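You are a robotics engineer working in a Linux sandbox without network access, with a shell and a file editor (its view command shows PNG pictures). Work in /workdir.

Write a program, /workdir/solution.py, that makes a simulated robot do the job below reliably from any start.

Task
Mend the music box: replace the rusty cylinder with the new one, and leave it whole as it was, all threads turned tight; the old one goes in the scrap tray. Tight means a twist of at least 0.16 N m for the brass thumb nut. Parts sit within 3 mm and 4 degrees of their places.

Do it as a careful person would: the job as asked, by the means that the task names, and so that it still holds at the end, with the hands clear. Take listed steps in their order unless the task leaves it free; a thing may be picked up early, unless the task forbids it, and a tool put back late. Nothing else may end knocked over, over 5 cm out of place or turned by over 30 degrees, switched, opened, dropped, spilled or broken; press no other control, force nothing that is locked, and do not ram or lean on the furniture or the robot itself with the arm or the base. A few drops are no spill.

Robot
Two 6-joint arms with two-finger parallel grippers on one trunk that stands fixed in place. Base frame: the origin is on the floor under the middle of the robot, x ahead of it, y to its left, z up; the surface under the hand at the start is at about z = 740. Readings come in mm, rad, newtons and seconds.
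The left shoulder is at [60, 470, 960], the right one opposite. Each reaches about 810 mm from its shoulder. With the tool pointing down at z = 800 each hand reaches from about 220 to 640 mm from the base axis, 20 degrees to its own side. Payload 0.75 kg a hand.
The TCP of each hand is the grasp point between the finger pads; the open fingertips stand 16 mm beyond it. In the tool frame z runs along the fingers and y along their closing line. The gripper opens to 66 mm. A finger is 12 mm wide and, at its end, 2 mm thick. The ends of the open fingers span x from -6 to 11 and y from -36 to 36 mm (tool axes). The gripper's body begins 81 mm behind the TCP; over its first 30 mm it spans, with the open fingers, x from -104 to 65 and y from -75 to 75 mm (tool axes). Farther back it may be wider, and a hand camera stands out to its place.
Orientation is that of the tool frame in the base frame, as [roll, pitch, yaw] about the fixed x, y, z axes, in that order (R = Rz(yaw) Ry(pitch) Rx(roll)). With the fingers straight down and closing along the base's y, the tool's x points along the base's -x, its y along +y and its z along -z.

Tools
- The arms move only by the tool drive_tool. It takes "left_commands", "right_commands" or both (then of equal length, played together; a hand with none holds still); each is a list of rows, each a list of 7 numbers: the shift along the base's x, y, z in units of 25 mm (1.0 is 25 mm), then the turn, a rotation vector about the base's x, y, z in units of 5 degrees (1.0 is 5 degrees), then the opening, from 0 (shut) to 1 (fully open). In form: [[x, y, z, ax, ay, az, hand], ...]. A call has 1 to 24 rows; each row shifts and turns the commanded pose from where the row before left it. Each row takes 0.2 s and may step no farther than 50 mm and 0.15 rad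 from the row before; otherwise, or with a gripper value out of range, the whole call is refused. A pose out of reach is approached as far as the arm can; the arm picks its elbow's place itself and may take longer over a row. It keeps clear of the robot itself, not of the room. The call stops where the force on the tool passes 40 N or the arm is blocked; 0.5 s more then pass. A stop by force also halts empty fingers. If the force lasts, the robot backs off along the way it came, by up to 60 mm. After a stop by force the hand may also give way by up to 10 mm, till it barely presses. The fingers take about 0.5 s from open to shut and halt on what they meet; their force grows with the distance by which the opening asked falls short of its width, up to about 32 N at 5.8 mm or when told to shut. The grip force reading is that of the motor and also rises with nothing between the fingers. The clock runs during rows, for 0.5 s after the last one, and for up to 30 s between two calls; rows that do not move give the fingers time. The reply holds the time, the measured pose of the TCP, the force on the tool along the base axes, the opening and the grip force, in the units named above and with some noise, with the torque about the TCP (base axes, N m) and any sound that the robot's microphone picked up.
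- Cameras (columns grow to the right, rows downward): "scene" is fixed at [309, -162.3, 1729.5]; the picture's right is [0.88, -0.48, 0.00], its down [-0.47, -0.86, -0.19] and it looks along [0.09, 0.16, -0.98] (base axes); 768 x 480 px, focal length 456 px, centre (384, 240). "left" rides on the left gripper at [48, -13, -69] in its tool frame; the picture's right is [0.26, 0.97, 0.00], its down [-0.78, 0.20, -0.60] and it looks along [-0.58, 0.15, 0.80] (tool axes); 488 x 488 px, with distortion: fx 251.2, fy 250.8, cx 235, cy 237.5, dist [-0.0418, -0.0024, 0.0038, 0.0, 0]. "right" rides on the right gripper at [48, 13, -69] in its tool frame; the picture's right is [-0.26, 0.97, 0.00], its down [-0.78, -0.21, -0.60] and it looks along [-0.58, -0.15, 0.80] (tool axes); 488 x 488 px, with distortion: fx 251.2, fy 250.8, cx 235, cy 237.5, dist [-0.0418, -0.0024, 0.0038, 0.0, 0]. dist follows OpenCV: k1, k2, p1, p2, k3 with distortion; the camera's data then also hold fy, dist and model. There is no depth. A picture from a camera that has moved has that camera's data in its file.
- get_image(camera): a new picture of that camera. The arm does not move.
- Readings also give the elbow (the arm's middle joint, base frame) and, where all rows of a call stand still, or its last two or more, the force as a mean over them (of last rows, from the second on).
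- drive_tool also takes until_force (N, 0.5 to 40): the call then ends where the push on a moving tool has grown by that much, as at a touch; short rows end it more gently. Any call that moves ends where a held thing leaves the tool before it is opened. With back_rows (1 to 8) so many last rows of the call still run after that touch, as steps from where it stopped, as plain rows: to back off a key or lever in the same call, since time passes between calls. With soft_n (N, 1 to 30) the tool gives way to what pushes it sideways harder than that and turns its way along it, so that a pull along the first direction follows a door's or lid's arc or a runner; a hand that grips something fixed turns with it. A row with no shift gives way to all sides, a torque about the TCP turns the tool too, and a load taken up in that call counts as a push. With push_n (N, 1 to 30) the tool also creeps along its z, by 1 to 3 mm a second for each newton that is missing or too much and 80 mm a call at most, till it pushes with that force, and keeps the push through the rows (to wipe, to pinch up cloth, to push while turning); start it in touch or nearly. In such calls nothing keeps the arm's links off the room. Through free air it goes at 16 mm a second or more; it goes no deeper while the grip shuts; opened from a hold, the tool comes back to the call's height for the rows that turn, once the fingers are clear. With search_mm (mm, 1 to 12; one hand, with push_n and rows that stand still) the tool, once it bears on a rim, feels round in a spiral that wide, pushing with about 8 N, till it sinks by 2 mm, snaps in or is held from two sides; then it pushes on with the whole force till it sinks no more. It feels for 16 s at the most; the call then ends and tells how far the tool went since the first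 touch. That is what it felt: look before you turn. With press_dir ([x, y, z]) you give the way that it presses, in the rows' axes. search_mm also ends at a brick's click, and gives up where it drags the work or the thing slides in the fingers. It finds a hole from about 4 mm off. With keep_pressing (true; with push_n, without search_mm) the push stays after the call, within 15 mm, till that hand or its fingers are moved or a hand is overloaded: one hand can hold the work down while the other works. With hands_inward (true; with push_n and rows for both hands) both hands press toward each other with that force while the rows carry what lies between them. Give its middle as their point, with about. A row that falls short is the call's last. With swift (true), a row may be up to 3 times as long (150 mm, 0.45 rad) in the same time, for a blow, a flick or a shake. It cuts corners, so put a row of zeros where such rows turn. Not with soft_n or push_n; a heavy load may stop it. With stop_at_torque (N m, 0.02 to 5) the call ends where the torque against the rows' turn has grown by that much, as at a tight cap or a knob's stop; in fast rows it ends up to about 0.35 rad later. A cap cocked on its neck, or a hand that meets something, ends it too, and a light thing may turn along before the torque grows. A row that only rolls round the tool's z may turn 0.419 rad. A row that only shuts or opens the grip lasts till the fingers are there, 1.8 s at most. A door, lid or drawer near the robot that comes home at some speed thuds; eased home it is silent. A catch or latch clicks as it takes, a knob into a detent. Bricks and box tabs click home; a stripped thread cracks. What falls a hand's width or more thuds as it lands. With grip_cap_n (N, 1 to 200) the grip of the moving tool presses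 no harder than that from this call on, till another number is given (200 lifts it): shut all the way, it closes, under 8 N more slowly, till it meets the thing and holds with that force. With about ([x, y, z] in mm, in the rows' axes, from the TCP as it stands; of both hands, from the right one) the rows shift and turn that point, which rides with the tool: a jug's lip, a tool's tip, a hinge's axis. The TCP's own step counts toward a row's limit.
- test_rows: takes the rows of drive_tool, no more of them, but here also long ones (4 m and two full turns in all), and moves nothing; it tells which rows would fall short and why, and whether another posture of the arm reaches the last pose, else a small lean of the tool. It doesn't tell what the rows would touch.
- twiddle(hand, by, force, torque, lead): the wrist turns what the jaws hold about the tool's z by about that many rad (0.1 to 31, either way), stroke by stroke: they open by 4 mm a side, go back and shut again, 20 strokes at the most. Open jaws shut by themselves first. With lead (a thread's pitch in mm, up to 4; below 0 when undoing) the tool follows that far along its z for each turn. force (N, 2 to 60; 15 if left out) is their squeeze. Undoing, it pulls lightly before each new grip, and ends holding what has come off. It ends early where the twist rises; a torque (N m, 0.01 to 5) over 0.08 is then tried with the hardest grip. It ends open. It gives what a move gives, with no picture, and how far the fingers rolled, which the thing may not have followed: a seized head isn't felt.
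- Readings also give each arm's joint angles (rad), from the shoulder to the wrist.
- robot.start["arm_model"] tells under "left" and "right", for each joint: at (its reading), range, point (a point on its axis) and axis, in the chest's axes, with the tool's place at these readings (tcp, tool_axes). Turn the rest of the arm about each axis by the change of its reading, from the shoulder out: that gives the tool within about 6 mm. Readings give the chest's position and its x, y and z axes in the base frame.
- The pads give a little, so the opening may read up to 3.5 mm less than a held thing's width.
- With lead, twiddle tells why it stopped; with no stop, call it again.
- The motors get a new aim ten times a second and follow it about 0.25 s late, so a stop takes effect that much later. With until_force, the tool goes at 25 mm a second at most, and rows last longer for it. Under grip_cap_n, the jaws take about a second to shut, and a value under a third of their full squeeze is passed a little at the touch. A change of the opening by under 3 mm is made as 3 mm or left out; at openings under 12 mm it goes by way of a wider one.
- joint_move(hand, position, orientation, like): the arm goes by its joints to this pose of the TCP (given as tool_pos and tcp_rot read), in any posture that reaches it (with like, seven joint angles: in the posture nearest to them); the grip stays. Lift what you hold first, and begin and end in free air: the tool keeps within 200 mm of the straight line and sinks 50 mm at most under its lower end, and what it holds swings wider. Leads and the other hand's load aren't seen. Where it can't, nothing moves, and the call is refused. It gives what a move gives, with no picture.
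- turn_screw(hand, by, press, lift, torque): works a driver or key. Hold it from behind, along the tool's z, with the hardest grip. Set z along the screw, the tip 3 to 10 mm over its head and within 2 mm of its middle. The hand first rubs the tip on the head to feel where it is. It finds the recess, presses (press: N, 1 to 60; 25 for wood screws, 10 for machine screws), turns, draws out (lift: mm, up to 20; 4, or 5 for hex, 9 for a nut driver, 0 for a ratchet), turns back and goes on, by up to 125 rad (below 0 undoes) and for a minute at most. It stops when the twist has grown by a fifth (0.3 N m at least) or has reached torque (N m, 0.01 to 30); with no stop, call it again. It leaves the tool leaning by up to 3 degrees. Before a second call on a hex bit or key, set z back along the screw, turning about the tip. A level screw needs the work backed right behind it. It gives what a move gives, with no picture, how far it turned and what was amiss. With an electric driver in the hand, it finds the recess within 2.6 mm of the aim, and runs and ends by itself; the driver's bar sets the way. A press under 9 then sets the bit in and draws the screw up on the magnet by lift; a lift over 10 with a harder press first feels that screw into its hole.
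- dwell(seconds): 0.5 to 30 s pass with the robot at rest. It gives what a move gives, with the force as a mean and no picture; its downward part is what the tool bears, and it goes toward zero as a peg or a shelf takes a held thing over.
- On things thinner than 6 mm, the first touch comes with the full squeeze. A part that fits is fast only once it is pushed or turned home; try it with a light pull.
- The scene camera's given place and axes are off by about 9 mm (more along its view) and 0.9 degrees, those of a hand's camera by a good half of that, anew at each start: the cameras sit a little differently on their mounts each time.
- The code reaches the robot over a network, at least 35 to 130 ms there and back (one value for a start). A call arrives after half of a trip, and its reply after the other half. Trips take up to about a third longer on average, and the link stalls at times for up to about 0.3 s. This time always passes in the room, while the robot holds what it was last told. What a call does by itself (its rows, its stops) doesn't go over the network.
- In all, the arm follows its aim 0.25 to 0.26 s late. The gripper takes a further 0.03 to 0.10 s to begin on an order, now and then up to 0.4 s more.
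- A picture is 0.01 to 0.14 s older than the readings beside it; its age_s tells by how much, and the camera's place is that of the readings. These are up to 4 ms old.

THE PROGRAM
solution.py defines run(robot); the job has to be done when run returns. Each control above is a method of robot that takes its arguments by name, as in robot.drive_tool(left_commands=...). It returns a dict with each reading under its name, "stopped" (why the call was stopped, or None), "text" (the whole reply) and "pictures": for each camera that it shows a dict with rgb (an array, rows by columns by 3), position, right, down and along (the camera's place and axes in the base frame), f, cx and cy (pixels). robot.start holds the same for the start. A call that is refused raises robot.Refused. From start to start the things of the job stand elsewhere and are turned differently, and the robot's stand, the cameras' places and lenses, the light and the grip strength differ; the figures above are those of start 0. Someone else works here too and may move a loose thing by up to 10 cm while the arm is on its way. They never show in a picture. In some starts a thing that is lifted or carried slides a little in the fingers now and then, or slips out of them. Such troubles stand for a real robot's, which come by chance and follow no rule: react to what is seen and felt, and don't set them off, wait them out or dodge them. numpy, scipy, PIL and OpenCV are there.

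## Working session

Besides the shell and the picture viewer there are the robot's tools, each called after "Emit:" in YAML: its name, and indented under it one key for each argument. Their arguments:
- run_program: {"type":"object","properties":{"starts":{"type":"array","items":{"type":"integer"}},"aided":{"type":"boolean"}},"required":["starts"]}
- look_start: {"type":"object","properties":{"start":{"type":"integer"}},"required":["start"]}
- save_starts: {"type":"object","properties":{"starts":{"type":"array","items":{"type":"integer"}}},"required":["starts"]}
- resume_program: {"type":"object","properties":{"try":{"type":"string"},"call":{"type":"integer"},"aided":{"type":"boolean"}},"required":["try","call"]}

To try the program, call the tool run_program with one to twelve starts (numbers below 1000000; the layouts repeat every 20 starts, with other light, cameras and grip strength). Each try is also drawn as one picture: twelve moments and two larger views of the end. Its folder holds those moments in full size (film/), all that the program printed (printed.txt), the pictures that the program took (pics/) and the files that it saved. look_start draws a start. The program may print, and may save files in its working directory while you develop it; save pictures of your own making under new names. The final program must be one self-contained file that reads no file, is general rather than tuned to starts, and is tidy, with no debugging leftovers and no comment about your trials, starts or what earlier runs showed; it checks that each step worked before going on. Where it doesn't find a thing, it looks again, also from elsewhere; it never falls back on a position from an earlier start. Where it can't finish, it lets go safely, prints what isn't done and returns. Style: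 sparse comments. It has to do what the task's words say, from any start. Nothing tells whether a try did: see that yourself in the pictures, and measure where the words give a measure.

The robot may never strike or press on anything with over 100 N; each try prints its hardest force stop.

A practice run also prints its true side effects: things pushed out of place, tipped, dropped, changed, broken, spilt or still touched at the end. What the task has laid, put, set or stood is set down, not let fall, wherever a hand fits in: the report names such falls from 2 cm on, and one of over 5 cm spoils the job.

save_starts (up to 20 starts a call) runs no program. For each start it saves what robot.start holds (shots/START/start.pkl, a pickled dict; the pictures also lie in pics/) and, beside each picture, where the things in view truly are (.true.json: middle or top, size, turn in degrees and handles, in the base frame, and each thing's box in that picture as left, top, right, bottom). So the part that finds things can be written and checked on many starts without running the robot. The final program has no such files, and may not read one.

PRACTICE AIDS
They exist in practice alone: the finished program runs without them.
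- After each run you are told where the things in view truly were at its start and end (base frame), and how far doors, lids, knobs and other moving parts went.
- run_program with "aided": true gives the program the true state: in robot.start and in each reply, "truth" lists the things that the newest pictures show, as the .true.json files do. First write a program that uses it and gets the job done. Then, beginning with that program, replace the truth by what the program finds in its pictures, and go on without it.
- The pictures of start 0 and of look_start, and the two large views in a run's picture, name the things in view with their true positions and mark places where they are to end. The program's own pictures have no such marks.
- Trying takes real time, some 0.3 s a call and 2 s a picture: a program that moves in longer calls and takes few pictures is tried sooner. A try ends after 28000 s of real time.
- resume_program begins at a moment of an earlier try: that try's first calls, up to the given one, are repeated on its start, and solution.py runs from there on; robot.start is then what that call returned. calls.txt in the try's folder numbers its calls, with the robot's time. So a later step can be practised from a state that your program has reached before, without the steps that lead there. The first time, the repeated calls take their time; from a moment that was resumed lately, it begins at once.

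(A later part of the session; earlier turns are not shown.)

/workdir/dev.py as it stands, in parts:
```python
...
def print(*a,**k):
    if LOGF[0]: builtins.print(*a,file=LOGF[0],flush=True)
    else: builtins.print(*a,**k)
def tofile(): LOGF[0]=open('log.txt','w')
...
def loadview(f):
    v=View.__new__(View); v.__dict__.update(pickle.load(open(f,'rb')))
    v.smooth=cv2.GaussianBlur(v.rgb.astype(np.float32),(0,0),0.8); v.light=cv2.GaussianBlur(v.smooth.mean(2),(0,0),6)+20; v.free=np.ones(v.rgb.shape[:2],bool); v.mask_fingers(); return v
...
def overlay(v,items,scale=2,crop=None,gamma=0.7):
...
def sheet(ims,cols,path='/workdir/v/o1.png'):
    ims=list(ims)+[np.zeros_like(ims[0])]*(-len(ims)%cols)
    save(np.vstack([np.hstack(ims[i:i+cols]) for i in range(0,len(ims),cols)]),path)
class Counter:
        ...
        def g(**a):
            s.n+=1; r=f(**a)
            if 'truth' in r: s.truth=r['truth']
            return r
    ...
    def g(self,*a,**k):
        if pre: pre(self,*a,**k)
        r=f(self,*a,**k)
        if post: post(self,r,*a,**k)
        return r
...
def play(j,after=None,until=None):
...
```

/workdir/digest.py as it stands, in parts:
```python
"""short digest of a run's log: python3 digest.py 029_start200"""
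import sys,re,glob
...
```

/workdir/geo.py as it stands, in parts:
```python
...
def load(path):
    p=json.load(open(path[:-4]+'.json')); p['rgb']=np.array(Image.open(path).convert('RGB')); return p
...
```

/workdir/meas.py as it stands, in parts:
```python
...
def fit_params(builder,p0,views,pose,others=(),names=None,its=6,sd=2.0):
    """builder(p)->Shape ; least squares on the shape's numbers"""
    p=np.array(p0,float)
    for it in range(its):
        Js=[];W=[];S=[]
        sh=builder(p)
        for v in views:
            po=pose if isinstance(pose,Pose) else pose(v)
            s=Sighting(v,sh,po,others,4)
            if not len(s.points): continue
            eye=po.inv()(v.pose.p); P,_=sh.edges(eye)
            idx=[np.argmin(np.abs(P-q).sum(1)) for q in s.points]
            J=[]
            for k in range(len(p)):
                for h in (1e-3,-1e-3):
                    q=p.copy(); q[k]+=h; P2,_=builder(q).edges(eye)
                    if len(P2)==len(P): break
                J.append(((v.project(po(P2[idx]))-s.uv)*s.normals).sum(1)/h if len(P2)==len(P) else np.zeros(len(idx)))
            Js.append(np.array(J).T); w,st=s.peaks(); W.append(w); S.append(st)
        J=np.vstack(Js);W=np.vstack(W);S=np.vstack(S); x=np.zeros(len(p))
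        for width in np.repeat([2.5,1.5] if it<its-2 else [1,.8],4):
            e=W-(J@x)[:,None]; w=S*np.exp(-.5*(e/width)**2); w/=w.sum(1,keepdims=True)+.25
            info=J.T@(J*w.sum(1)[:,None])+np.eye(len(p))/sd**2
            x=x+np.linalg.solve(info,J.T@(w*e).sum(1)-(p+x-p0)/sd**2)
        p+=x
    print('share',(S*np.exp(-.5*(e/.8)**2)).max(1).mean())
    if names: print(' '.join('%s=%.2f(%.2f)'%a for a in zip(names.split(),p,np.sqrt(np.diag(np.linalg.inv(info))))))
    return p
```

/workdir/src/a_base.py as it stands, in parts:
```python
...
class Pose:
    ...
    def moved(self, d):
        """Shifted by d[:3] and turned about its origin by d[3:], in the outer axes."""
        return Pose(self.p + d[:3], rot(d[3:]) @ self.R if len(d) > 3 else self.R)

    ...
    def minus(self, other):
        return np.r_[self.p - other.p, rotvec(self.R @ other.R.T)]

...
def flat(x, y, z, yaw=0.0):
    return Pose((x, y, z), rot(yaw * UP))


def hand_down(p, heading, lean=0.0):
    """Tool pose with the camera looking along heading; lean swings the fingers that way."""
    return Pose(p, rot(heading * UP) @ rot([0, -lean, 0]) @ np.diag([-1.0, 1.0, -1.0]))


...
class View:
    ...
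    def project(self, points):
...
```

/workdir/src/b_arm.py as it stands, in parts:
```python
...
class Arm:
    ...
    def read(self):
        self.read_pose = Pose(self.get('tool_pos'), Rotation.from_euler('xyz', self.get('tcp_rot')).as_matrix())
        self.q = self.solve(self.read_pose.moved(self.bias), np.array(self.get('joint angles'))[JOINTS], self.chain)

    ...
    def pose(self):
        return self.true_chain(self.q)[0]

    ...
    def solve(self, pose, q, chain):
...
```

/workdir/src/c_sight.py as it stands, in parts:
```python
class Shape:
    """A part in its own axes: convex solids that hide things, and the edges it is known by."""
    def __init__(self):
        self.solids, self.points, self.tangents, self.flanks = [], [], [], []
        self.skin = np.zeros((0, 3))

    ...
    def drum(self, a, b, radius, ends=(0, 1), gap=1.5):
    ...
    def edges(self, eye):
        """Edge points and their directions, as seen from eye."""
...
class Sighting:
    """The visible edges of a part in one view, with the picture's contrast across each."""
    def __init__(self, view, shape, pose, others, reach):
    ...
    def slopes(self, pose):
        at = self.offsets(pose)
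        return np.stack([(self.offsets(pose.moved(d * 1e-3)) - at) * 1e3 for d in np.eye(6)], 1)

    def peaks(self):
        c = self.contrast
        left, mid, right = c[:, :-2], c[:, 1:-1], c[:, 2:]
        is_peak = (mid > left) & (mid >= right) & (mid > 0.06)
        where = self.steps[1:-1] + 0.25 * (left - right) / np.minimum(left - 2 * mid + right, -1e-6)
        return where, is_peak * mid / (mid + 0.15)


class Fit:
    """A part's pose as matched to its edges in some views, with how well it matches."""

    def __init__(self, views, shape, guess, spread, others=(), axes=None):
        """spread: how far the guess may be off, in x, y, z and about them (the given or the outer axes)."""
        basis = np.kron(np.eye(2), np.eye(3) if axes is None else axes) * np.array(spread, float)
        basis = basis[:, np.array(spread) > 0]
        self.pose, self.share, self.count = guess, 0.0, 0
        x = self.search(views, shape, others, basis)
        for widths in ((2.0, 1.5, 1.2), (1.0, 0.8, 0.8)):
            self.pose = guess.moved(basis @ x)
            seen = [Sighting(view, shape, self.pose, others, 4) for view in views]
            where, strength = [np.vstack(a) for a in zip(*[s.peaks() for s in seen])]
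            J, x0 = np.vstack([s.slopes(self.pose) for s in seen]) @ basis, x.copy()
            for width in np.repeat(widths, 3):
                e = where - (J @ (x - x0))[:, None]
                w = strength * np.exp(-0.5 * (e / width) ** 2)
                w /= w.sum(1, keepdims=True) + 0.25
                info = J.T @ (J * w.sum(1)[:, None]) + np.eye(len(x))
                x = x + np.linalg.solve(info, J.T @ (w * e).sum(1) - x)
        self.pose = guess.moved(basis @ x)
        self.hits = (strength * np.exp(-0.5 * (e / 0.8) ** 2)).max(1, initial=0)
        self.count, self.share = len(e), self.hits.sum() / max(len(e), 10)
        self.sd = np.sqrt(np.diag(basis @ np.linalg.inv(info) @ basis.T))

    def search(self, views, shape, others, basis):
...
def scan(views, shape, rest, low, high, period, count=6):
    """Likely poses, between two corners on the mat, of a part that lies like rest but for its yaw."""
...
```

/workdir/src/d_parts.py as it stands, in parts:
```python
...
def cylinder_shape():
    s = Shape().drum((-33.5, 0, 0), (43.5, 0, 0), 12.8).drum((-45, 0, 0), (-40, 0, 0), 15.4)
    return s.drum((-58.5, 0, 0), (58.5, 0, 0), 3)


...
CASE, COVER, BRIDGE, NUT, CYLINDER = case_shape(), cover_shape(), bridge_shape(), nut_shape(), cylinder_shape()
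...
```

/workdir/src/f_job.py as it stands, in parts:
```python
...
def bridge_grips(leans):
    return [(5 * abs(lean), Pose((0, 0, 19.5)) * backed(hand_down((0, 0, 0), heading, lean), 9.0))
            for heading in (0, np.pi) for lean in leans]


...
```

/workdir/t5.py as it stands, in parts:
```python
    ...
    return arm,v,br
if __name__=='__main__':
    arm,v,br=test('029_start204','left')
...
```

View /workdir/v/o1.png

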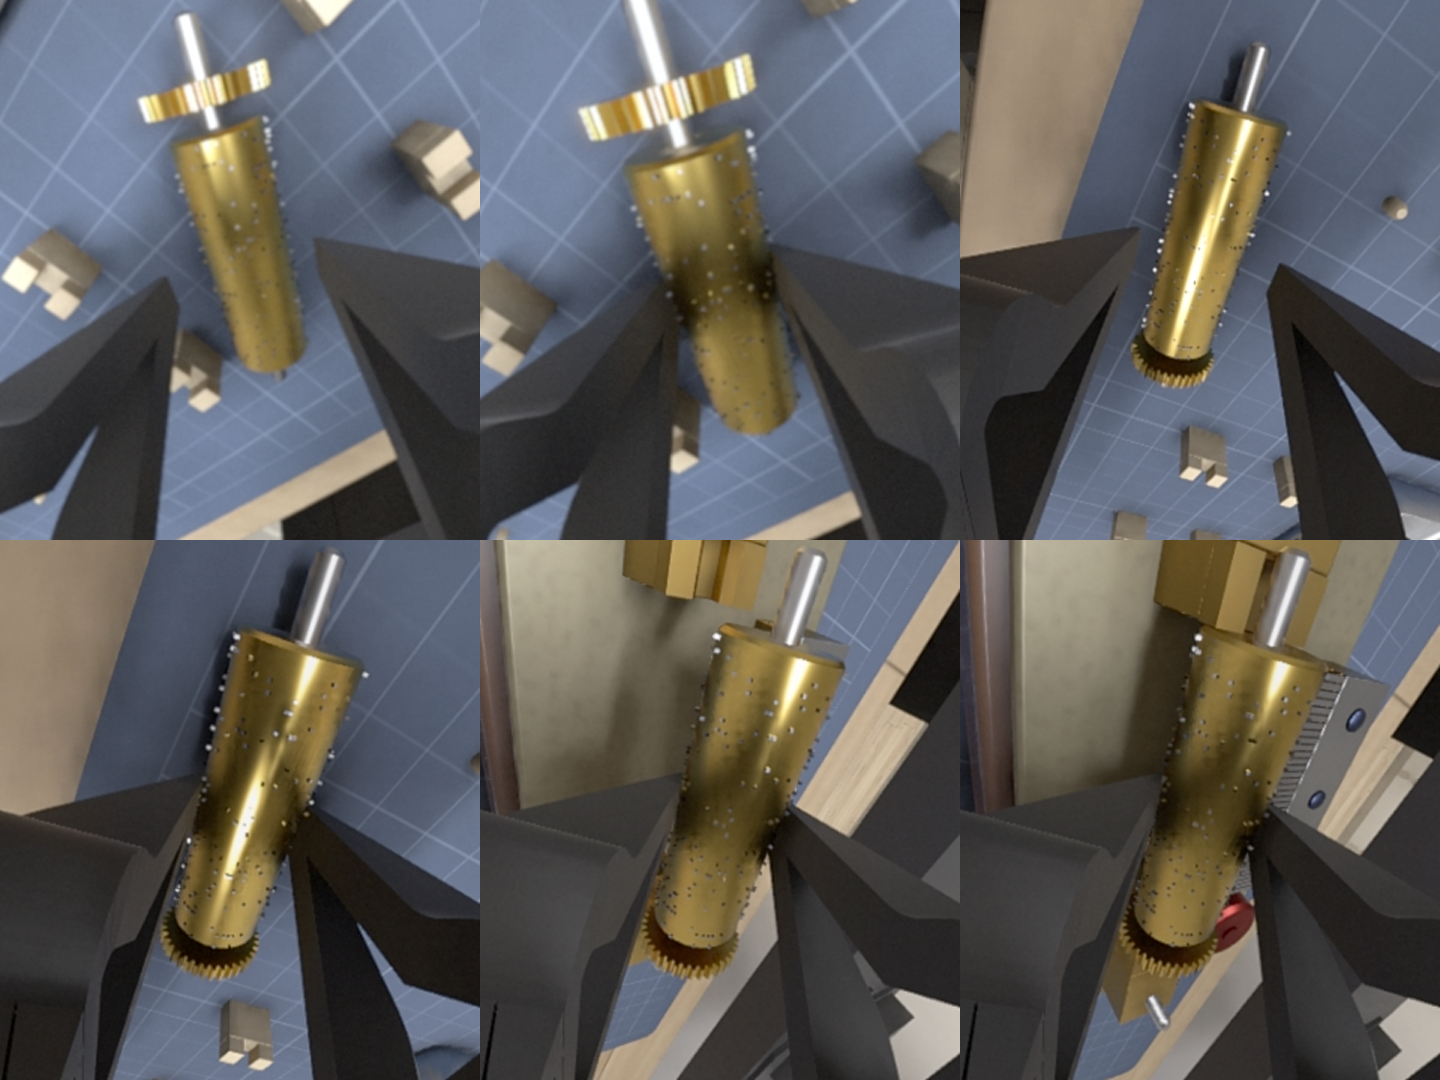

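```bash
cd /workdir; for r in 200 201 202; do echo $r; grep -E "^ > (pick|put|let_go|travel|seat) . (new|rusty|\[)|fit v[0-9]+ (new|rusty)" runs/029_start$r/log.txt | awk '/fit/{if($5!="s5.0"&&$5!="s14.0"&&$5!="s8.0")printf "%s ",$2; next} /travel/{next} {printf "\n%s : ",$0}'; echo; done; python3 - <<'E'
from dev import *
for r in ('200','201','202'):
    j=pickle.load(open(f'runs/029_start{r}/ck_survey.pkl','rb'))[2]; print(r,j.new.pose.p,np.degrees(j.new.pose.yaw), [i for i in range(3)])
E
```

```text
200

 > pick l rusty cylinder  : v55 
 > put l rusty cylinder [-110.    -4.   760.3] : v56 
 > let_go l rusty cylinder [-110.5   -4.4  760.3] : v57 
 > pick r rusty cylinder    : v58 v59 v60 
 > put r rusty cylinder [  84.1 -250.2  764.3] : v61 
 > let_go r rusty cylinder [  84.2 -250.5  764.3] : v62 
 > pick r new cylinder  : v63 v64 v65 
 > put r new cylinder [-110.    -4.   760.3] : v66 
 > let_go r new cylinder [-109.6   -3.1  760.3] : v67 
 > pick l new cylinder    : v68 v69 v70 
 > seat l new cylinder [ 0.  12.  68.3]   : v71 v72 v73 v74 v75 v76 v77 
 > let_go l new cylinder [ 15.5 166.  814.3] case : 
201

 > pick l rusty cylinder  : v59 
 > put l rusty cylinder [-134.   -64.   760.3] : v60 
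 > let_go l rusty cylinder [-133.3  -64.2  760.3] : v61 
 > pick r rusty cylinder    : v62 v63 v64 
 > put r rusty cylinder [  83.8 -250.   764.3] : v65 
 > let_go r rusty cylinder [  84.1 -250.5  764.3] : v66 
 > pick r new cylinder  : v67 v68 v69 
 > put r new cylinder [-134.   -76.   760.3] : v70 
 > let_go r new cylinder [-135.5  -75.8  760.3] : v71 
 > pick l new cylinder    : v72 v73 v74 
 > seat l new cylinder [ 0.  12.  68.3]   : v75 v76 v77 v78 v79 v80 v81 
 > let_go l new cylinder [-12.7  93.5 814.3] case : 
202

 > pick l rusty cylinder  : v55 
 > put l rusty cylinder [-98.  -88.  760.3] : v56 
 > let_go l rusty cylinder [-96.8 -88.5 760.3] : v57 
 > pick r rusty cylinder    : v58 v59 v60 
 > put r rusty cylinder [  84.2 -250.5  764.3] : v61 
 > let_go r rusty cylinder [  83.5 -250.9  764.3] : v62 
 > pick r new cylinder  : v63 v64 v65 
 > put r new cylinder [-98.  -88.  760.3] : v66 
 > let_go r new cylinder [-98.3 -88.8 760.3] : v67 
 > pick l new cylinder    : v68 v69 v70 
 > seat l new cylinder [ 0.  12.  68.3]   : v71 v72 v73 
 > let_go l new cylinder [ 21.   89.3 814.3] case : 
200 [ -79.7  -229.52  765.65] -90.10262195007401 [0, 1, 2]
201 [ -56.31 -227.39  758.07] 149.90013576634732 [0, 1, 2]
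202 [ -45.94 -227.94  759.94] 168.32030983931773 [0, 1, 2]
```

```bash
cd /workdir; cat > calcyl.py <<'E'
from dev import *
import sys
def V(r,i): return loadview(glob.glob(f'runs/{r}*/views/{i:03d}.pkl')[0])
def joint(builder,p0,groups,names,its=6,sd=1.5,pose_sd=(3,3,3,0,.03,.03)):
    p=np.array(p0,float); poses=[g[1] for g in groups]; k=len(p); free=np.array(pose_sd)>0; m=free.sum()
    for it in range(its):
        sh=builder(p); alts=[]
        for i in range(k):
            q=p.copy(); q[i]+=1e-3; alts.append(builder(q))
        Js=[];W=[];S=[];T=[]
        for gi,(views,_,others) in enumerate(groups):
            po=poses[gi]
            for v in views:
                s=Sighting(v,sh,po,others,4)
                if len(s.points)<5: continue
                eye=po.inv()(v.pose.p); P,_=sh.edges(eye); idx=cKDTree(P).query(s.points)[1]
                J=np.zeros((len(idx),k+m*len(groups)))
                for i,a in enumerate(alts):
                    P2,_=a.edges(eye)
                    if len(P2)==len(P): J[:,i]=((v.project(po(P2[idx]))-s.uv)*s.normals).sum(1)*1e3
                J[:,k+m*gi:k+m*gi+m]=(s.slopes(po)@np.kron(np.eye(2),po.R))[:,free]
                Js.append(J); w,st=s.peaks(); W.append(w); S.append(st); T.append(s.points)
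        J=np.vstack(Js);W=np.vstack(W);S=np.vstack(S); x=np.zeros(J.shape[1])
        pr=np.r_[np.ones(k)/np.array(sd)**2,np.tile(1/np.array(pose_sd)[free]**2,len(groups))]; d0=np.r_[p-p0,np.zeros(m*len(groups))]
        for width in np.repeat([2.,1.3] if it<its-2 else [1,.8],4):
            e=W-(J@x)[:,None]; w=S*np.exp(-.5*(e/width)**2); w/=w.sum(1,keepdims=True)+.25
            info=J.T@(J*w.sum(1)[:,None])+np.diag(pr)
            x=x+np.linalg.solve(info,J.T@(w*e).sum(1)-(d0+x)*pr)
        p+=x[:k]
        for gi in range(len(groups)):
            d=np.zeros(6); d[free]=x[k+m*gi:k+m*gi+m]; poses[gi]=poses[gi].moved(np.kron(np.eye(2),poses[gi].R)@d)
    hits=(S*np.exp(-.5*(e/.8)**2)).max(1); print('share',hits.mean())
    print(' '.join('%s=%.2f(%.2f)'%a for a in zip(names.split(),p,np.sqrt(np.diag(np.linalg.inv(info))))))
    return p,poses,np.vstack(T),hits
def start(views,c,shape=None):
    shape=shape or CYLINDER
    gs=scan(views,shape,Pose((0,0,c[2])),np.array(c[:2])-20,np.array(c[:2])+20,2*np.pi,3); gs+=[g*flat(0,0,0,np.pi) for g in gs[:2]]
    return max([Fit(views,shape,g,(5,5,2,0,.03,.08),[(FITTINGS,Pose())],g.R) for g in gs],key=lambda f:f.share)
NEW=[('029_start200',[63,64],(-79,-230,766)),('029_start200',[67,68,69],(-110,-4,760)),('029_start201',[67,68],(-57,-227,760)),('029_start201',[71,72,73],(-135,-76,760)),('029_start202',[63,64],(-47,-228,760)),('029_start202',[67,68,69],(-98,-88,760))]
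OLD=[('029_start200',[58,59],(-113,10,760)),('029_start201',[62,63],(-140,-66,760)),('029_start202',[58,59],(-97,-88,760))]
def load(L):
    out=[]
    for r,ix,c in L:
        vs=[V(r,i) for i in ix]; f=start(vs,c); out.append((vs,f.pose,[(FITTINGS,Pose())])); print(r,ix,f.pose.p,round(f.share,2))
    return out
def b(p):
    x0,x1,r,g0,g1,R,a,ar=p
    s=Shape().drum((x0,0,0),(x1,0,0),r).drum((g0,0,0),(g1,0,0),R)
    return s.drum((-a,0,0),(a,0,0),ar)
if __name__=='__main__':
    for L in (NEW,OLD):
        G=load(L)
        p,poses,T,h=joint(b,[-33.5,43.5,12.8,-45,-40,15.4,58.5,3],G,'x0 x1 r g0 g1 R a ar')
        for po in poses: print(po.p,np.degrees(np.arcsin(po.R[2,0])))
        if L is NEW:
            sheet([overlay(v,[(b(p),po)],3,(po.p,240)) for (vs,_,_),po in zip(G,poses) for v in vs[-1:]],3)
E
python3 calcyl.py
```

```text
029_start200 [63, 64] [ -79.88 -229.81  766.3 ] 0.51
029_start200 [67, 68, 69] [-109.71   -1.57  759.51] 0.49
029_start201 [67, 68] [ -56.83 -227.96  759.5 ] 0.38
029_start201 [71, 72, 73] [-135.64  -76.03  759.57] 0.43
029_start202 [63, 64] [ -46.67 -228.74  759.92] 0.46
029_start202 [67, 68, 69] [-98.64 -88.3  759.6 ] 0.43
share 0.5289150726838668
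x0=-32.88(0.05) x1=42.75(0.07) r=12.49(0.02) g0=-44.98(0.05) g1=-39.74(0.05) R=15.55(0.04) a=58.31(0.05) ar=1.20(0.02)
[ -79.73 -229.73  767.56] 0.8945955328162967
[-109.87   -1.76  760.9 ] -1.1539346072778311
[ -56.74 -228.06  761.04] -1.095181148845255
[-135.61  -75.98  760.37] -1.130302142916077
[ -46.44 -228.46  761.61] -1.6959930087712092
[-98.62 -88.36 760.85] -1.2345104975975918
029_start200 [58, 59] [-113.2     9.92  761.03] 0.5
029_start201 [62, 63] [-140.55  -66.76  760.49] 0.45
029_start202 [58, 59] [-96.72 -88.22 761.08] 0.53
share 0.5524809580836694
x0=-33.46(0.18) x1=43.70(0.24) r=13.16(0.06) g0=-44.66(0.22) g1=-39.44(0.21) R=15.99(0.10) a=58.44(0.27) ar=3.04(0.04)
[-113.42    9.7   759.59] -0.9950203676196765
[-140.75  -66.53  759.22] -1.432082817851952
[-96.42 -88.05 759.65] -1.4467764396404086
```

View /workdir/v/o1.png

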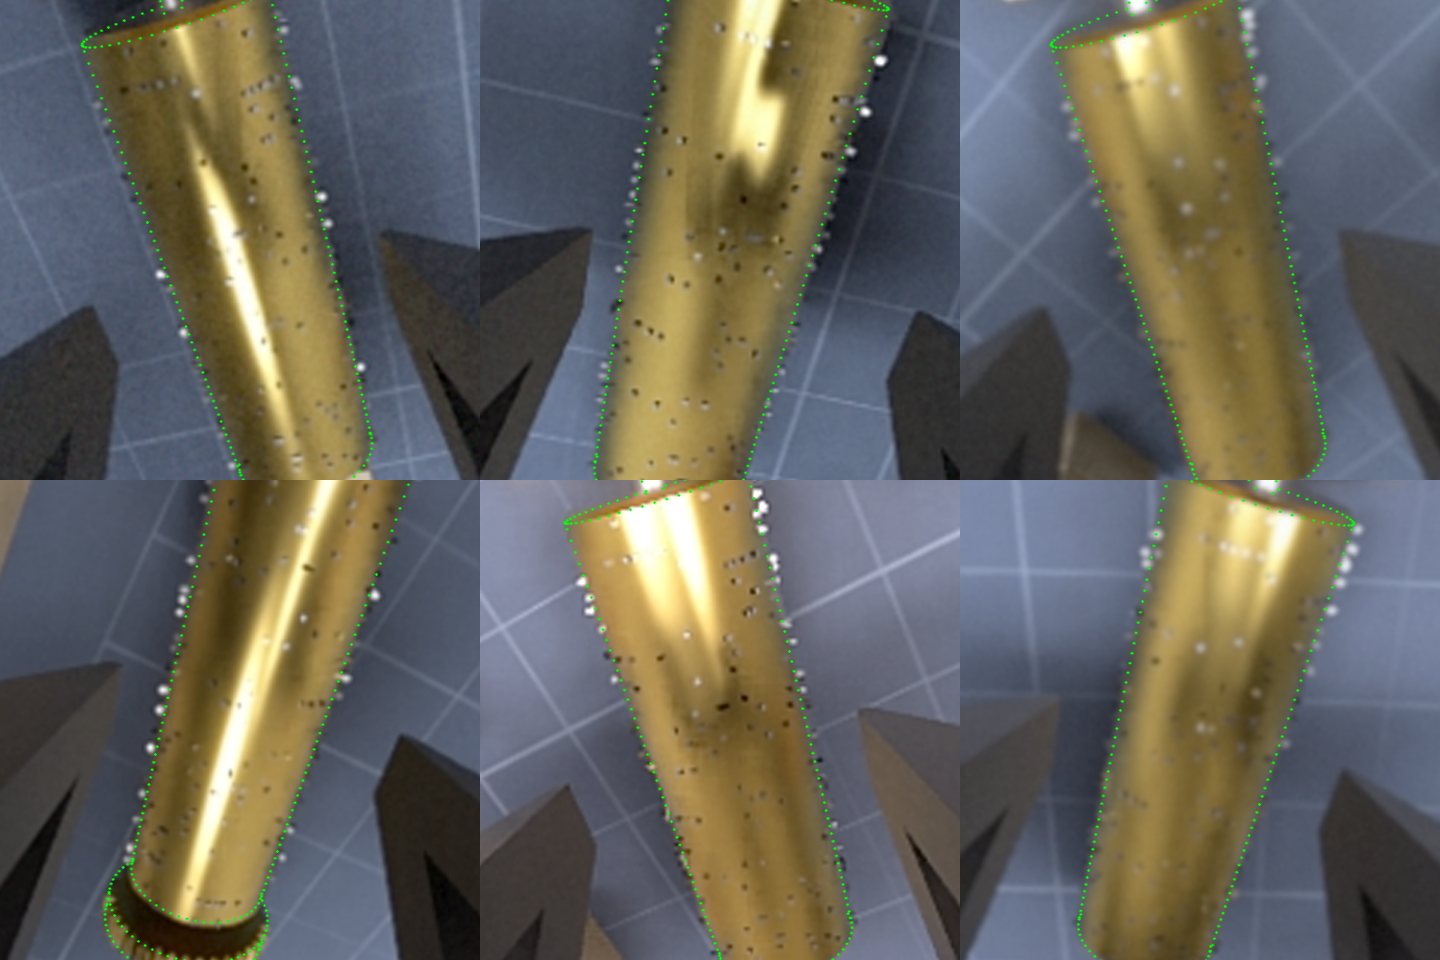

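```bash
cd /workdir; python3 - <<'E'
from calcyl import *
j=pickle.load(open('runs/029_start201/ck_bridge.pkl','rb'))[2]; C=j.case.pose
ims=[]
for i in (76,77):
    v=V('029_start201',i)
    cyl=v.tool*hand_down((2,0,11),0).inv()
    if (cyl.R[:,0]@C.R[:,0])<0: cyl=v.tool*hand_down((2,0,11),np.pi).inv()
    ims.append(overlay(v,[(CASE,C),(CYLINDER,cyl)],2)[:900,100:860])
sheet(ims,2)
E
```

```text
(no output)
```

View /workdir/v/o1.png

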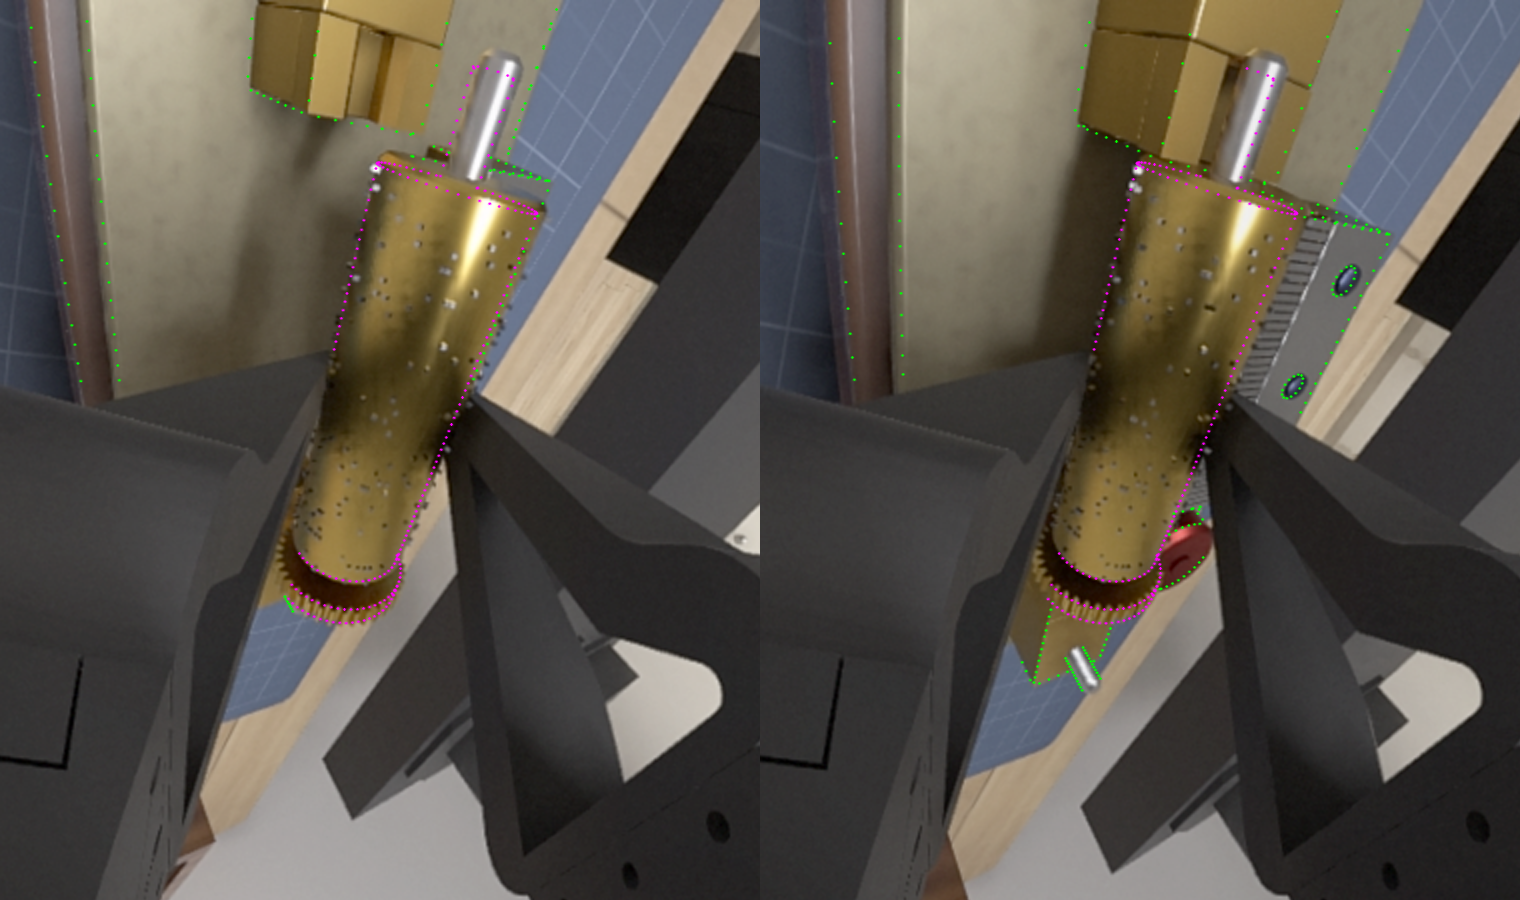

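```bash
cd /workdir; cat > inhand.py <<'E'
from calcyl import *
import re
OLDS=b([-33.3,43.3,13.0,-45,-39.8,15.7,58.5,3])
def held_views(run):
    out=[];cur=None
    for l in open(glob.glob(f'runs/{run}*/log.txt')[0]):
        m=re.match(r'   fit v(\d+) (.{8}) s2.0 ',l)
        c=re.match(r'  c\d+ .* op (\S+)',l)
        if c: op=float(c[1])
        if m and op<27 and m[2].strip()!='case': out.append((int(m[1]),m[2].strip()))
    return out
for r in ('029_start200','029_start201','029_start202'):
    for i,name in held_views(r):
        v=V(r,i)
        if name in('rusty cy','new cyli'): sh=OLDS; gs=[hand_down((2,0,11),h) for h in (0,np.pi)]
        elif name=='bridge': sh=BRIDGE; gs=[bridge_grips([0])[0][1]]
        else: continue
        fs=[Fit([v],sh,v.tool*g.inv(),(4,1.5,4,0.03*(sh is BRIDGE),.06,.03),[],v.tool.R) for g in gs]
        k=int(np.argmax([f.share for f in fs])); f=fs[k]
        print(r[-3:],i,v.hand[0],name,'%.2f'%f.share,deg((v.tool.inv()*f.pose).minus(gs[k].inv())),deg(f.sd))
E
python3 inhand.py
```

```text
200 50 l bridge 0.50 [-0.46  0.11  0.41 -0.63 -0.97  0.32] [0.08 0.05 0.2  0.18 0.25 0.06]
200 51 l bridge 0.51 [-0.29 -0.06 -0.67  1.06 -0.31  0.41] [0.08 0.05 0.2  0.19 0.21 0.06]
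200 55 l rusty cy 0.44 [-0.86 -0.1  -0.72  0.    0.38  0.07] [0.07 0.03 0.13 0.14 0.02 0.09]
200 56 l rusty cy 0.49 [-0.9  -0.17 -0.83  0.    0.35  0.22] [0.03 0.05 0.13 0.03 0.14 0.06]
200 60 r rusty cy 0.51 [ 0.85 -0.07  1.22 -0.   -0.37  0.44] [0.03 0.05 0.15 0.02 0.12 0.07]
200 61 r rusty cy 0.61 [ 0.89 -0.16  1.47  0.   -0.6   0.33] [0.05 0.03 0.15 0.13 0.   0.07]
200 65 r new cyli 0.45 [-0.13  0.    1.09 -0.    0.24 -0.19] [0.06 0.04 0.16 0.13 0.   0.08]
200 66 r new cyli 0.43 [-0.34 -0.17  1.56 -0.   -0.75 -0.28] [0.04 0.06 0.15 0.   0.14 0.08]
200 70 l new cyli 0.48 [-0.22 -0.17 -0.92 -0.    0.02 -0.11] [0.03 0.05 0.13 0.   0.12 0.06]
200 71 l new cyli 0.47 [-0.16 -0.11 -0.9   0.    0.07  0.01] [0.06 0.03 0.12 0.12 0.02 0.08]
200 72 l new cyli 0.44 [-0.17 -0.08 -1.05 -0.    0.3  -0.04] [0.07 0.03 0.12 0.13 0.02 0.09]
200 73 l new cyli 0.41 [-0.6  -0.03  1.23 -0.   -0.99  0.61] [0.07 0.03 0.13 0.13 0.02 0.09]
200 74 l new cyli 0.42 [-0.61  0.03  0.8  -0.   -0.57  0.51] [0.07 0.03 0.13 0.13 0.02 0.09]
200 75 l new cyli 0.41 [-0.32 -0.26  0.44  0.   -0.76  0.58] [0.08 0.04 0.15 0.18 0.03 0.1 ]
200 76 l new cyli 0.40 [-0.69  0.08  1.28 -0.   -0.86  0.66] [0.07 0.03 0.13 0.13 0.02 0.08]
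200 77 l new cyli 0.47 [-0.15 -0.22 -0.54  0.    3.88  0.19] [0.07 0.03 0.13 0.13 0.02 0.08]
200 80 l bridge 0.53 [-0.59 -0.29  0.22  1.29 -0.12  0.37] [0.08 0.05 0.2  0.19 0.22 0.06]
200 81 l bridge 0.60 [-0.79 -0.24  1.    1.47 -0.59  0.53] [0.08 0.05 0.19 0.16 0.22 0.06]
200 82 l bridge 0.60 [-0.81 -0.23  1.    1.43 -0.58  0.54] [0.08 0.05 0.19 0.16 0.22 0.06]
200 83 l bridge 0.55 [-0.95 -0.51  0.31  2.12 -0.77  0.66] [0.08 0.05 0.2  0.17 0.22 0.06]
201 54 l bridge 0.52 [-0.32  0.98  3.08  0.6  -0.01 -0.35] [0.13 0.12 0.49 0.33 0.25 0.12]
201 55 l bridge 0.55 [-0.21  0.5   4.99  0.77  0.58  0.51] [0.15 0.13 0.5  0.33 0.27 0.13]
201 59 l rusty cy 0.40 [-1.53  0.12 -0.42  0.    0.45 -0.  ] [0.07 0.05 0.15 0.13 0.04 0.09]
201 60 l rusty cy 0.53 [-1.49  0.04 -0.29  0.    0.19  0.29] [0.06 0.03 0.16 0.13 0.03 0.07]
201 64 r rusty cy 0.48 [ 1.15 -0.12  0.68  0.   -0.12 -0.05] [0.04 0.03 0.14 0.11 0.03 0.06]
201 65 r rusty cy 0.57 [ 1.19 -0.16  1.53  0.   -0.71 -0.16] [0.05 0.03 0.15 0.13 0.   0.06]
201 69 r new cyli 0.38 [ 0.59 -0.18  0.53 -0.   -0.2  -0.52] [0.04 0.05 0.15 0.07 0.11 0.07]
201 70 r new cyli 0.40 [ 0.63 -0.1   0.54 -0.   -0.44 -0.56] [0.05 0.04 0.15 0.13 0.03 0.07]
201 74 l new cyli 0.45 [ 0.96  0.02 -1.35  0.    1.    0.28] [0.07 0.06 0.15 0.2  0.05 0.09]
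201 75 l new cyli 0.47 [ 1.21  0.27 -1.95  0.    1.56 -0.1 ] [0.11 0.05 0.11 0.15 0.04 0.15]
201 76 l new cyli 0.50 [ 1.19  0.28 -1.79 -0.    1.38 -0.04] [0.12 0.05 0.11 0.15 0.03 0.15]
201 77 l new cyli 0.43 [ 1.17  0.31 -1.69  0.    2.62  0.19] [0.11 0.04 0.11 0.14 0.04 0.15]
201 78 l new cyli 0.41 [ 0.12  1.19  0.71 -0.   -0.15  1.31] [0.14 0.05 0.12 0.17 0.05 0.17]
201 79 l new cyli 0.43 [ 0.67  0.66 -0.69 -0.    1.17  0.45] [0.13 0.05 0.12 0.16 0.05 0.16]
201 80 l new cyli 0.44 [ 2.16  0.17 -2.19  0.    1.96  0.19] [0.12 0.05 0.11 0.15 0.04 0.15]
201 81 l new cyli 0.39 [ 0.52  0.73 -0.37  0.    0.61  0.58] [0.14 0.05 0.12 0.16 0.04 0.17]
201 84 l bridge 0.61 [-1.93  0.74  1.51 -0.01 -0.48  0.16] [0.13 0.12 0.48 0.32 0.25 0.12]
201 85 l bridge 0.57 [-2.05  0.35  1.4   0.67 -0.87  0.5 ] [0.14 0.13 0.47 0.34 0.26 0.13]
201 86 l bridge 0.57 [-1.97  0.43  1.53  0.62 -0.65  0.43] [0.14 0.13 0.47 0.33 0.26 0.13]
201 87 l bridge 0.54 [-1.82  0.96  3.61  0.52 -0.26  0.19] [0.14 0.12 0.48 0.32 0.26 0.13]
202 50 l bridge 0.47 [-0.01  0.04  1.19  0.95 -1.02  0.35] [0.08 0.07 0.26 0.2  0.23 0.06]
202 51 l bridge 0.52 [ 0.29 -0.01 -0.71  0.63  0.23  0.22] [0.06 0.08 0.25 0.23 0.18 0.06]
202 55 l rusty cy 0.46 [-0.51 -0.03  0.46  0.    0.23 -0.15] [0.08 0.04 0.14 0.12 0.01 0.08]
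202 56 l rusty cy 0.53 [-0.51 -0.09  1.17 -0.    0.2   0.21] [0.04 0.04 0.15 0.04 0.12 0.06]
202 60 r rusty cy 0.52 [ 0.5   0.37  1.17  0.   -0.09  0.47] [0.03 0.06 0.14 0.04 0.12 0.07]
202 61 r rusty cy 0.61 [ 0.33  0.4   1.64 -0.   -0.76  0.21] [0.06 0.04 0.15 0.15 0.   0.07]
202 65 r new cyli 0.45 [-0.85  0.59  2.11  0.   -1.78 -0.4 ] [0.04 0.06 0.15 0.03 0.15 0.08]
202 66 r new cyli 0.44 [-0.71  0.65  1.82  0.   -1.41 -0.56] [0.04 0.07 0.16 0.03 0.14 0.08]
202 70 l new cyli 0.48 [-0.24 -0.28  0.44  0.    0.01  0.05] [0.03 0.05 0.15 0.03 0.13 0.07]
202 71 l new cyli 0.49 [-0.06 -0.07  3.05 -0.    0.42  0.38] [0.08 0.04 0.14 0.12 0.01 0.08]
202 72 l new cyli 0.48 [-0.02  0.    2.9  -0.    0.52  0.37] [0.08 0.04 0.14 0.12 0.01 0.08]
202 73 l new cyli 0.42 [-0.09 -0.12  3.29 -0.    0.81  0.25] [0.08 0.04 0.15 0.13 0.01 0.09]
202 76 l bridge 0.55 [-2.26 -0.18 -0.98  1.15 -0.48  0.35] [0.06 0.08 0.25 0.22 0.18 0.06]
202 77 l bridge 0.54 [-2.53 -0.28 -0.14  1.57 -1.19  0.62] [0.08 0.06 0.26 0.19 0.22 0.06]
202 78 l bridge 0.55 [-2.49 -0.31 -0.3   1.52 -1.11  0.64] [0.08 0.06 0.26 0.19 0.22 0.06]
202 79 l bridge 0.47 [-2.59 -0.23  0.52  1.29 -1.56  0.72] [0.08 0.07 0.26 0.19 0.22 0.06]
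```

```bash
cd /workdir
python3 - <<'E'
s=open('src/c_sight.py').read()
s=s.replace('''    def __init__(self, views, shape, guess, spread, others=(), axes=None):
        """spread: how far the guess may be off, in x, y, z and about them (the given or the outer axes)."""
        basis = np.kron(np.eye(2), np.eye(3) if axes is None else axes) * np.array(spread, float)
        basis = basis[:, np.array(spread) > 0]
''','''    def __init__(self, views, shape, guess, spread, others=(), frame=None):
        """spread: how far the guess may be off along and about the axes of frame (by default its own)."""
        frame, spread = frame or guess, np.array(spread, float)
        basis = np.kron(np.eye(2), frame.R)
        basis[:3, 3:] = np.cross(frame.R.T, guess.p - frame.p).T
        basis = (basis * spread)[:, spread > 0]
''')
s=s.replace('''        self.sd = np.sqrt(np.diag(basis @ np.linalg.inv(info) @ basis.T))
''','''        self.guess, self.basis, self.spread, self.x, self.info = guess, basis, spread, x, info

    def temper(self, drift):
        """Weighs the match against a guess that is good to drift, unless the part has plainly moved."""
        prior = np.diag((np.array(drift)[self.spread > 0] / self.spread[self.spread > 0]) ** 2)
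        surprise = np.linalg.solve(prior + 25 * np.linalg.inv(self.info), self.x)
        self.chi = self.x @ surprise
        if self.x @ surprise < 12:
            self.pose = self.guess.moved(self.basis @ prior @ surprise)
        return self
''')
s=s.replace('''        self.hits = (strength * np.exp(-0.5 * (e / 0.8) ** 2)).max(1, initial=0)
        self.count, self.share = len(e), self.hits.sum() / max(len(e), 10)
''','''        self.hits = (strength * np.exp(-0.5 * (e / 0.8) ** 2)).max(1, initial=0)
        self.count, self.share = len(e), self.hits.sum() / max(len(e), 10)
''')
open('src/c_sight.py','w').write(s)

s=open('src/d_parts.py').read()
s=s.replace("s = Shape().drum((-33.5, 0, 0), (43.5, 0, 0), 12.8).drum((-45, 0, 0), (-40, 0, 0), 15.4)","s = Shape().drum((-33.2, 0, 0), (43.2, 0, 0), 12.9).drum((-45, 0, 0), (-39.8, 0, 0), 15.7)")
open('src/d_parts.py','w').write(s)
E
python3 - <<'E'
# scatter of single-view case fits against a many-view reference
from calcyl import *
import re
for r in ('029_start200','029_start201','029_start202'):
    txt=open(f'runs/{r}/log.txt').read(); seg=txt[txt.index('checkpoint slid'):txt.index('checkpoint bridge2')]
    ix=sorted({int(i) for i in re.findall(r'fit v(\d+) case',seg)})
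    j=pickle.load(open(f'runs/{r}/ck_nut1.pkl','rb'))[2]; C=j.case.pose
    vs=[V(r,i) for i in ix]
    cyl=[i for i in ix if f'fit v{i} new cyli' in seg]
    ref=Fit(vs[-14:],CASE,C,(2,2,0,0,0,.02)).pose
    for i,v in zip(ix,vs):
        if i<ix[-16] : continue
        oth=[]
        if i in cyl: oth=[(CYLINDER,v.tool*hand_down((2,0,11),h).inv()) for h in (0,np.pi)]
        f=Fit([v],CASE,ref,(2,2,0,0,0,.017),oth); d=f.x*f.spread[f.spread>0]; sd=5*np.sqrt(np.diag(np.linalg.inv(f.info)))*f.spread[f.spread>0]
        f.temper((.3,.3,0,0,0,.003)); t=deg(f.pose.minus(ref))[[0,1,5]]
        print(r[-3:],i,'C' if i in cyl else ' ',f.count,'%.2f'%f.share,'grid',v.stat[0],d*(1,1,57.3),sd*(1,1,57.3),'chi %.0f'%f.chi,t)
E
```

```text
200 44   215 0.42 grid 2689 [-0.26  0.01 -0.01] [0.45 0.42 0.35] chi 0 [0.01 0.08 0.01]
200 45   219 0.42 grid 2737 [-0.28 -0.13  0.  ] [0.41 0.41 0.35] chi 0 [-0.05  0.11 -0.01]
200 48   511 0.57 grid 3279 [ 0.01  0.14 -0.08] [0.29 0.22 0.22] chi 0 [ 0.09 -0.02 -0.03]
200 49   384 0.51 grid 2724 [-0.07  0.04  0.03] [0.29 0.21 0.23] chi 0 [0.03 0.03 0.01]
200 53   472 0.50 grid 2983 [-0.08  0.01 -0.1 ] [0.28 0.25 0.24] chi 0 [ 0.01  0.06 -0.04]
200 54   371 0.50 grid 1963 [-0.08 -0.15 -0.01] [0.22 0.22 0.21] chi 0 [-0.09  0.07 -0.01]
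200 71 C 174 0.55 grid 1757 [-0.   -0.07 -0.12] [0.35 0.3  0.32] chi 0 [-0.02  0.02 -0.03]
200 72 C 200 0.55 grid 1696 [-0.13  0.07 -0.  ] [0.29 0.27 0.29] chi 0 [ 0.05  0.06 -0.01]
200 73 C 246 0.53 grid 1224 [ 0.03 -0.04  0.02] [0.21 0.22 0.21] chi 0 [-0.03 -0.02  0.01]
200 74 C 211 0.52 grid 1618 [-0.03 -0.06 -0.  ] [0.25 0.27 0.29] chi 0 [-0.03  0.02  0.  ]
200 75 C 235 0.53 grid 1191 [0.11 0.03 0.02] [0.2  0.23 0.22] chi 0 [ 0.01 -0.08  0.01]
200 76 C 206 0.55 grid 1599 [ 0.06 -0.01  0.02] [0.24 0.27 0.3 ] chi 0 [-0.01 -0.04  0.01]
200 77 C 246 0.50 grid 1137 [0.07 0.04 0.09] [0.2  0.22 0.22] chi 0 [ 0.02 -0.06  0.03]
200 81   315 0.45 grid 2528 [ 0.07 -0.07 -0.15] [0.35 0.28 0.44] chi 0 [-0.02 -0.   -0.02]
200 82   281 0.44 grid 2390 [ 0.1  -0.1  -0.16] [0.37 0.3  0.46] chi 0 [-0.03 -0.01 -0.01]
200 83   249 0.49 grid 2242 [ 0.   -0.08 -0.01] [0.26 0.22 0.3 ] chi 0 [-0.05  0.01  0.  ]
201 48   269 0.43 grid 3496 [-0.53  0.26 -0.03] [0.37 0.38 0.32] chi 2 [0.07 0.24 0.03]
201 49   275 0.43 grid 3453 [-0.32  0.24 -0.01] [0.37 0.38 0.32] chi 1 [0.08 0.16 0.03]
201 52   535 0.55 grid 3602 [-0.31  0.28  0.09] [0.32 0.23 0.22] chi 1 [0.13 0.18 0.02]
201 53   383 0.54 grid 3241 [-0.47  0.18  0.17] [0.28 0.22 0.25] chi 2 [0.03 0.25 0.04]
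201 57   488 0.57 grid 2747 [-0.01  0.17  0.11] [0.29 0.24 0.22] chi 0 [0.1  0.02 0.04]
201 58   398 0.53 grid 2005 [-0.01  0.04  0.24] [0.25 0.22 0.2 ] chi 1 [ 0.03 -0.01  0.1 ]
201 75 C 98 0.37 grid 805 [-0.36  1.04 -1.22] [0.45 0.47 0.72] chi 4 [ 0.21  0.09 -0.04]
201 76 C 99 0.34 grid 879 [-0.02 -0.36  0.05] [0.56 0.55 0.65] chi 0 [-0.11 -0.03 -0.02]
201 77 C 203 0.42 grid 875 [ 0.08 -0.21 -0.18] [0.37 0.32 0.32] chi 1 [-0.11 -0.05 -0.05]
201 78 C 83 0.39 grid 798 [-0.65  1.48 -1.5 ] [0.58 0.45 0.64] chi 9 [ 0.33  0.13 -0.05]
201 79 C 194 0.39 grid 730 [ 0.17 -0.37 -0.16] [0.39 0.31 0.34] chi 1 [-0.2  -0.11 -0.05]
201 80 C 84 0.39 grid 853 [-0.3   1.08 -1.52] [0.51 0.49 0.67] chi 5 [ 0.15  0.02 -0.07]
201 81 C 207 0.41 grid 755 [ 0.15 -0.32 -0.17] [0.36 0.31 0.32] chi 1 [-0.17 -0.1  -0.05]
201 85   320 0.50 grid 3054 [ 0.13 -0.02 -0.12] [0.3  0.29 0.37] chi 0 [ 0.03 -0.05 -0.02]
201 86   301 0.53 grid 3114 [-0.12  0.01  0.04] [0.31 0.29 0.38] chi 0 [-0.02  0.05  0.  ]
201 87   253 0.54 grid 2721 [0.08 0.09 0.  ] [0.24 0.29 0.36] chi 0 [ 0.07 -0.04 -0.  ]
202 40   277 0.38 grid 3436 [-0.07  0.19 -0.23] [0.35 0.41 0.35] chi 0 [ 0.01  0.02 -0.04]
202 41   284 0.39 grid 3472 [-0.09  0.09 -0.15] [0.35 0.41 0.34] chi 0 [-0.01  0.03 -0.03]
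202 42   280 0.39 grid 3533 [-0.01  0.21 -0.11] [0.36 0.43 0.35] chi 0 [ 0.06  0.01 -0.01]
202 43   280 0.40 grid 3400 [-0.12  0.15 -0.12] [0.33 0.43 0.36] chi 0 [ 0.03  0.05 -0.01]
202 44   291 0.40 grid 3473 [-0.15  0.16 -0.13] [0.36 0.39 0.33] chi 0 [ 0.03  0.06 -0.02]
202 45   285 0.41 grid 3380 [-0.14  0.15 -0.19] [0.34 0.39 0.34] chi 0 [ 0.01  0.06 -0.03]
202 48   518 0.53 grid 3051 [-0.01  0.09 -0.04] [0.33 0.24 0.24] chi 0 [ 0.06  0.01 -0.01]
202 49   388 0.53 grid 2549 [ 0.   -0.05  0.  ] [0.28 0.23 0.24] chi 0 [-0.03 -0.    0.  ]
202 53   491 0.50 grid 2880 [ 0.06  0.08 -0.08] [0.29 0.25 0.23] chi 0 [ 0.05 -0.02 -0.03]
202 54   396 0.50 grid 2044 [ 0.06 -0.    0.01] [0.25 0.23 0.21] chi 0 [ 0.   -0.04  0.01]
202 71 C 251 0.45 grid 1812 [-0.14  0.05  0.05] [0.31 0.3  0.28] chi 0 [0.01 0.06 0.01]
202 72 C 236 0.50 grid 1865 [ 0.2  -0.05  0.06] [0.3  0.3  0.29] chi 0 [-0.03 -0.11  0.03]
202 73 C 286 0.51 grid 1514 [ 0.03 -0.02  0.12] [0.23 0.23 0.21] chi 0 [-0.02 -0.03  0.05]
202 77   326 0.50 grid 2428 [ 0.01 -0.2  -0.15] [0.37 0.29 0.37] chi 0 [-0.09  0.02 -0.02]
202 78   337 0.53 grid 2377 [ 0.18 -0.1  -0.2 ] [0.3  0.28 0.34] chi 0 [-0.   -0.07 -0.03]
202 79   303 0.45 grid 2053 [-0.22 -0.16 -0.04] [0.26 0.23 0.28] chi 1 [-0.11  0.13 -0.01]
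```

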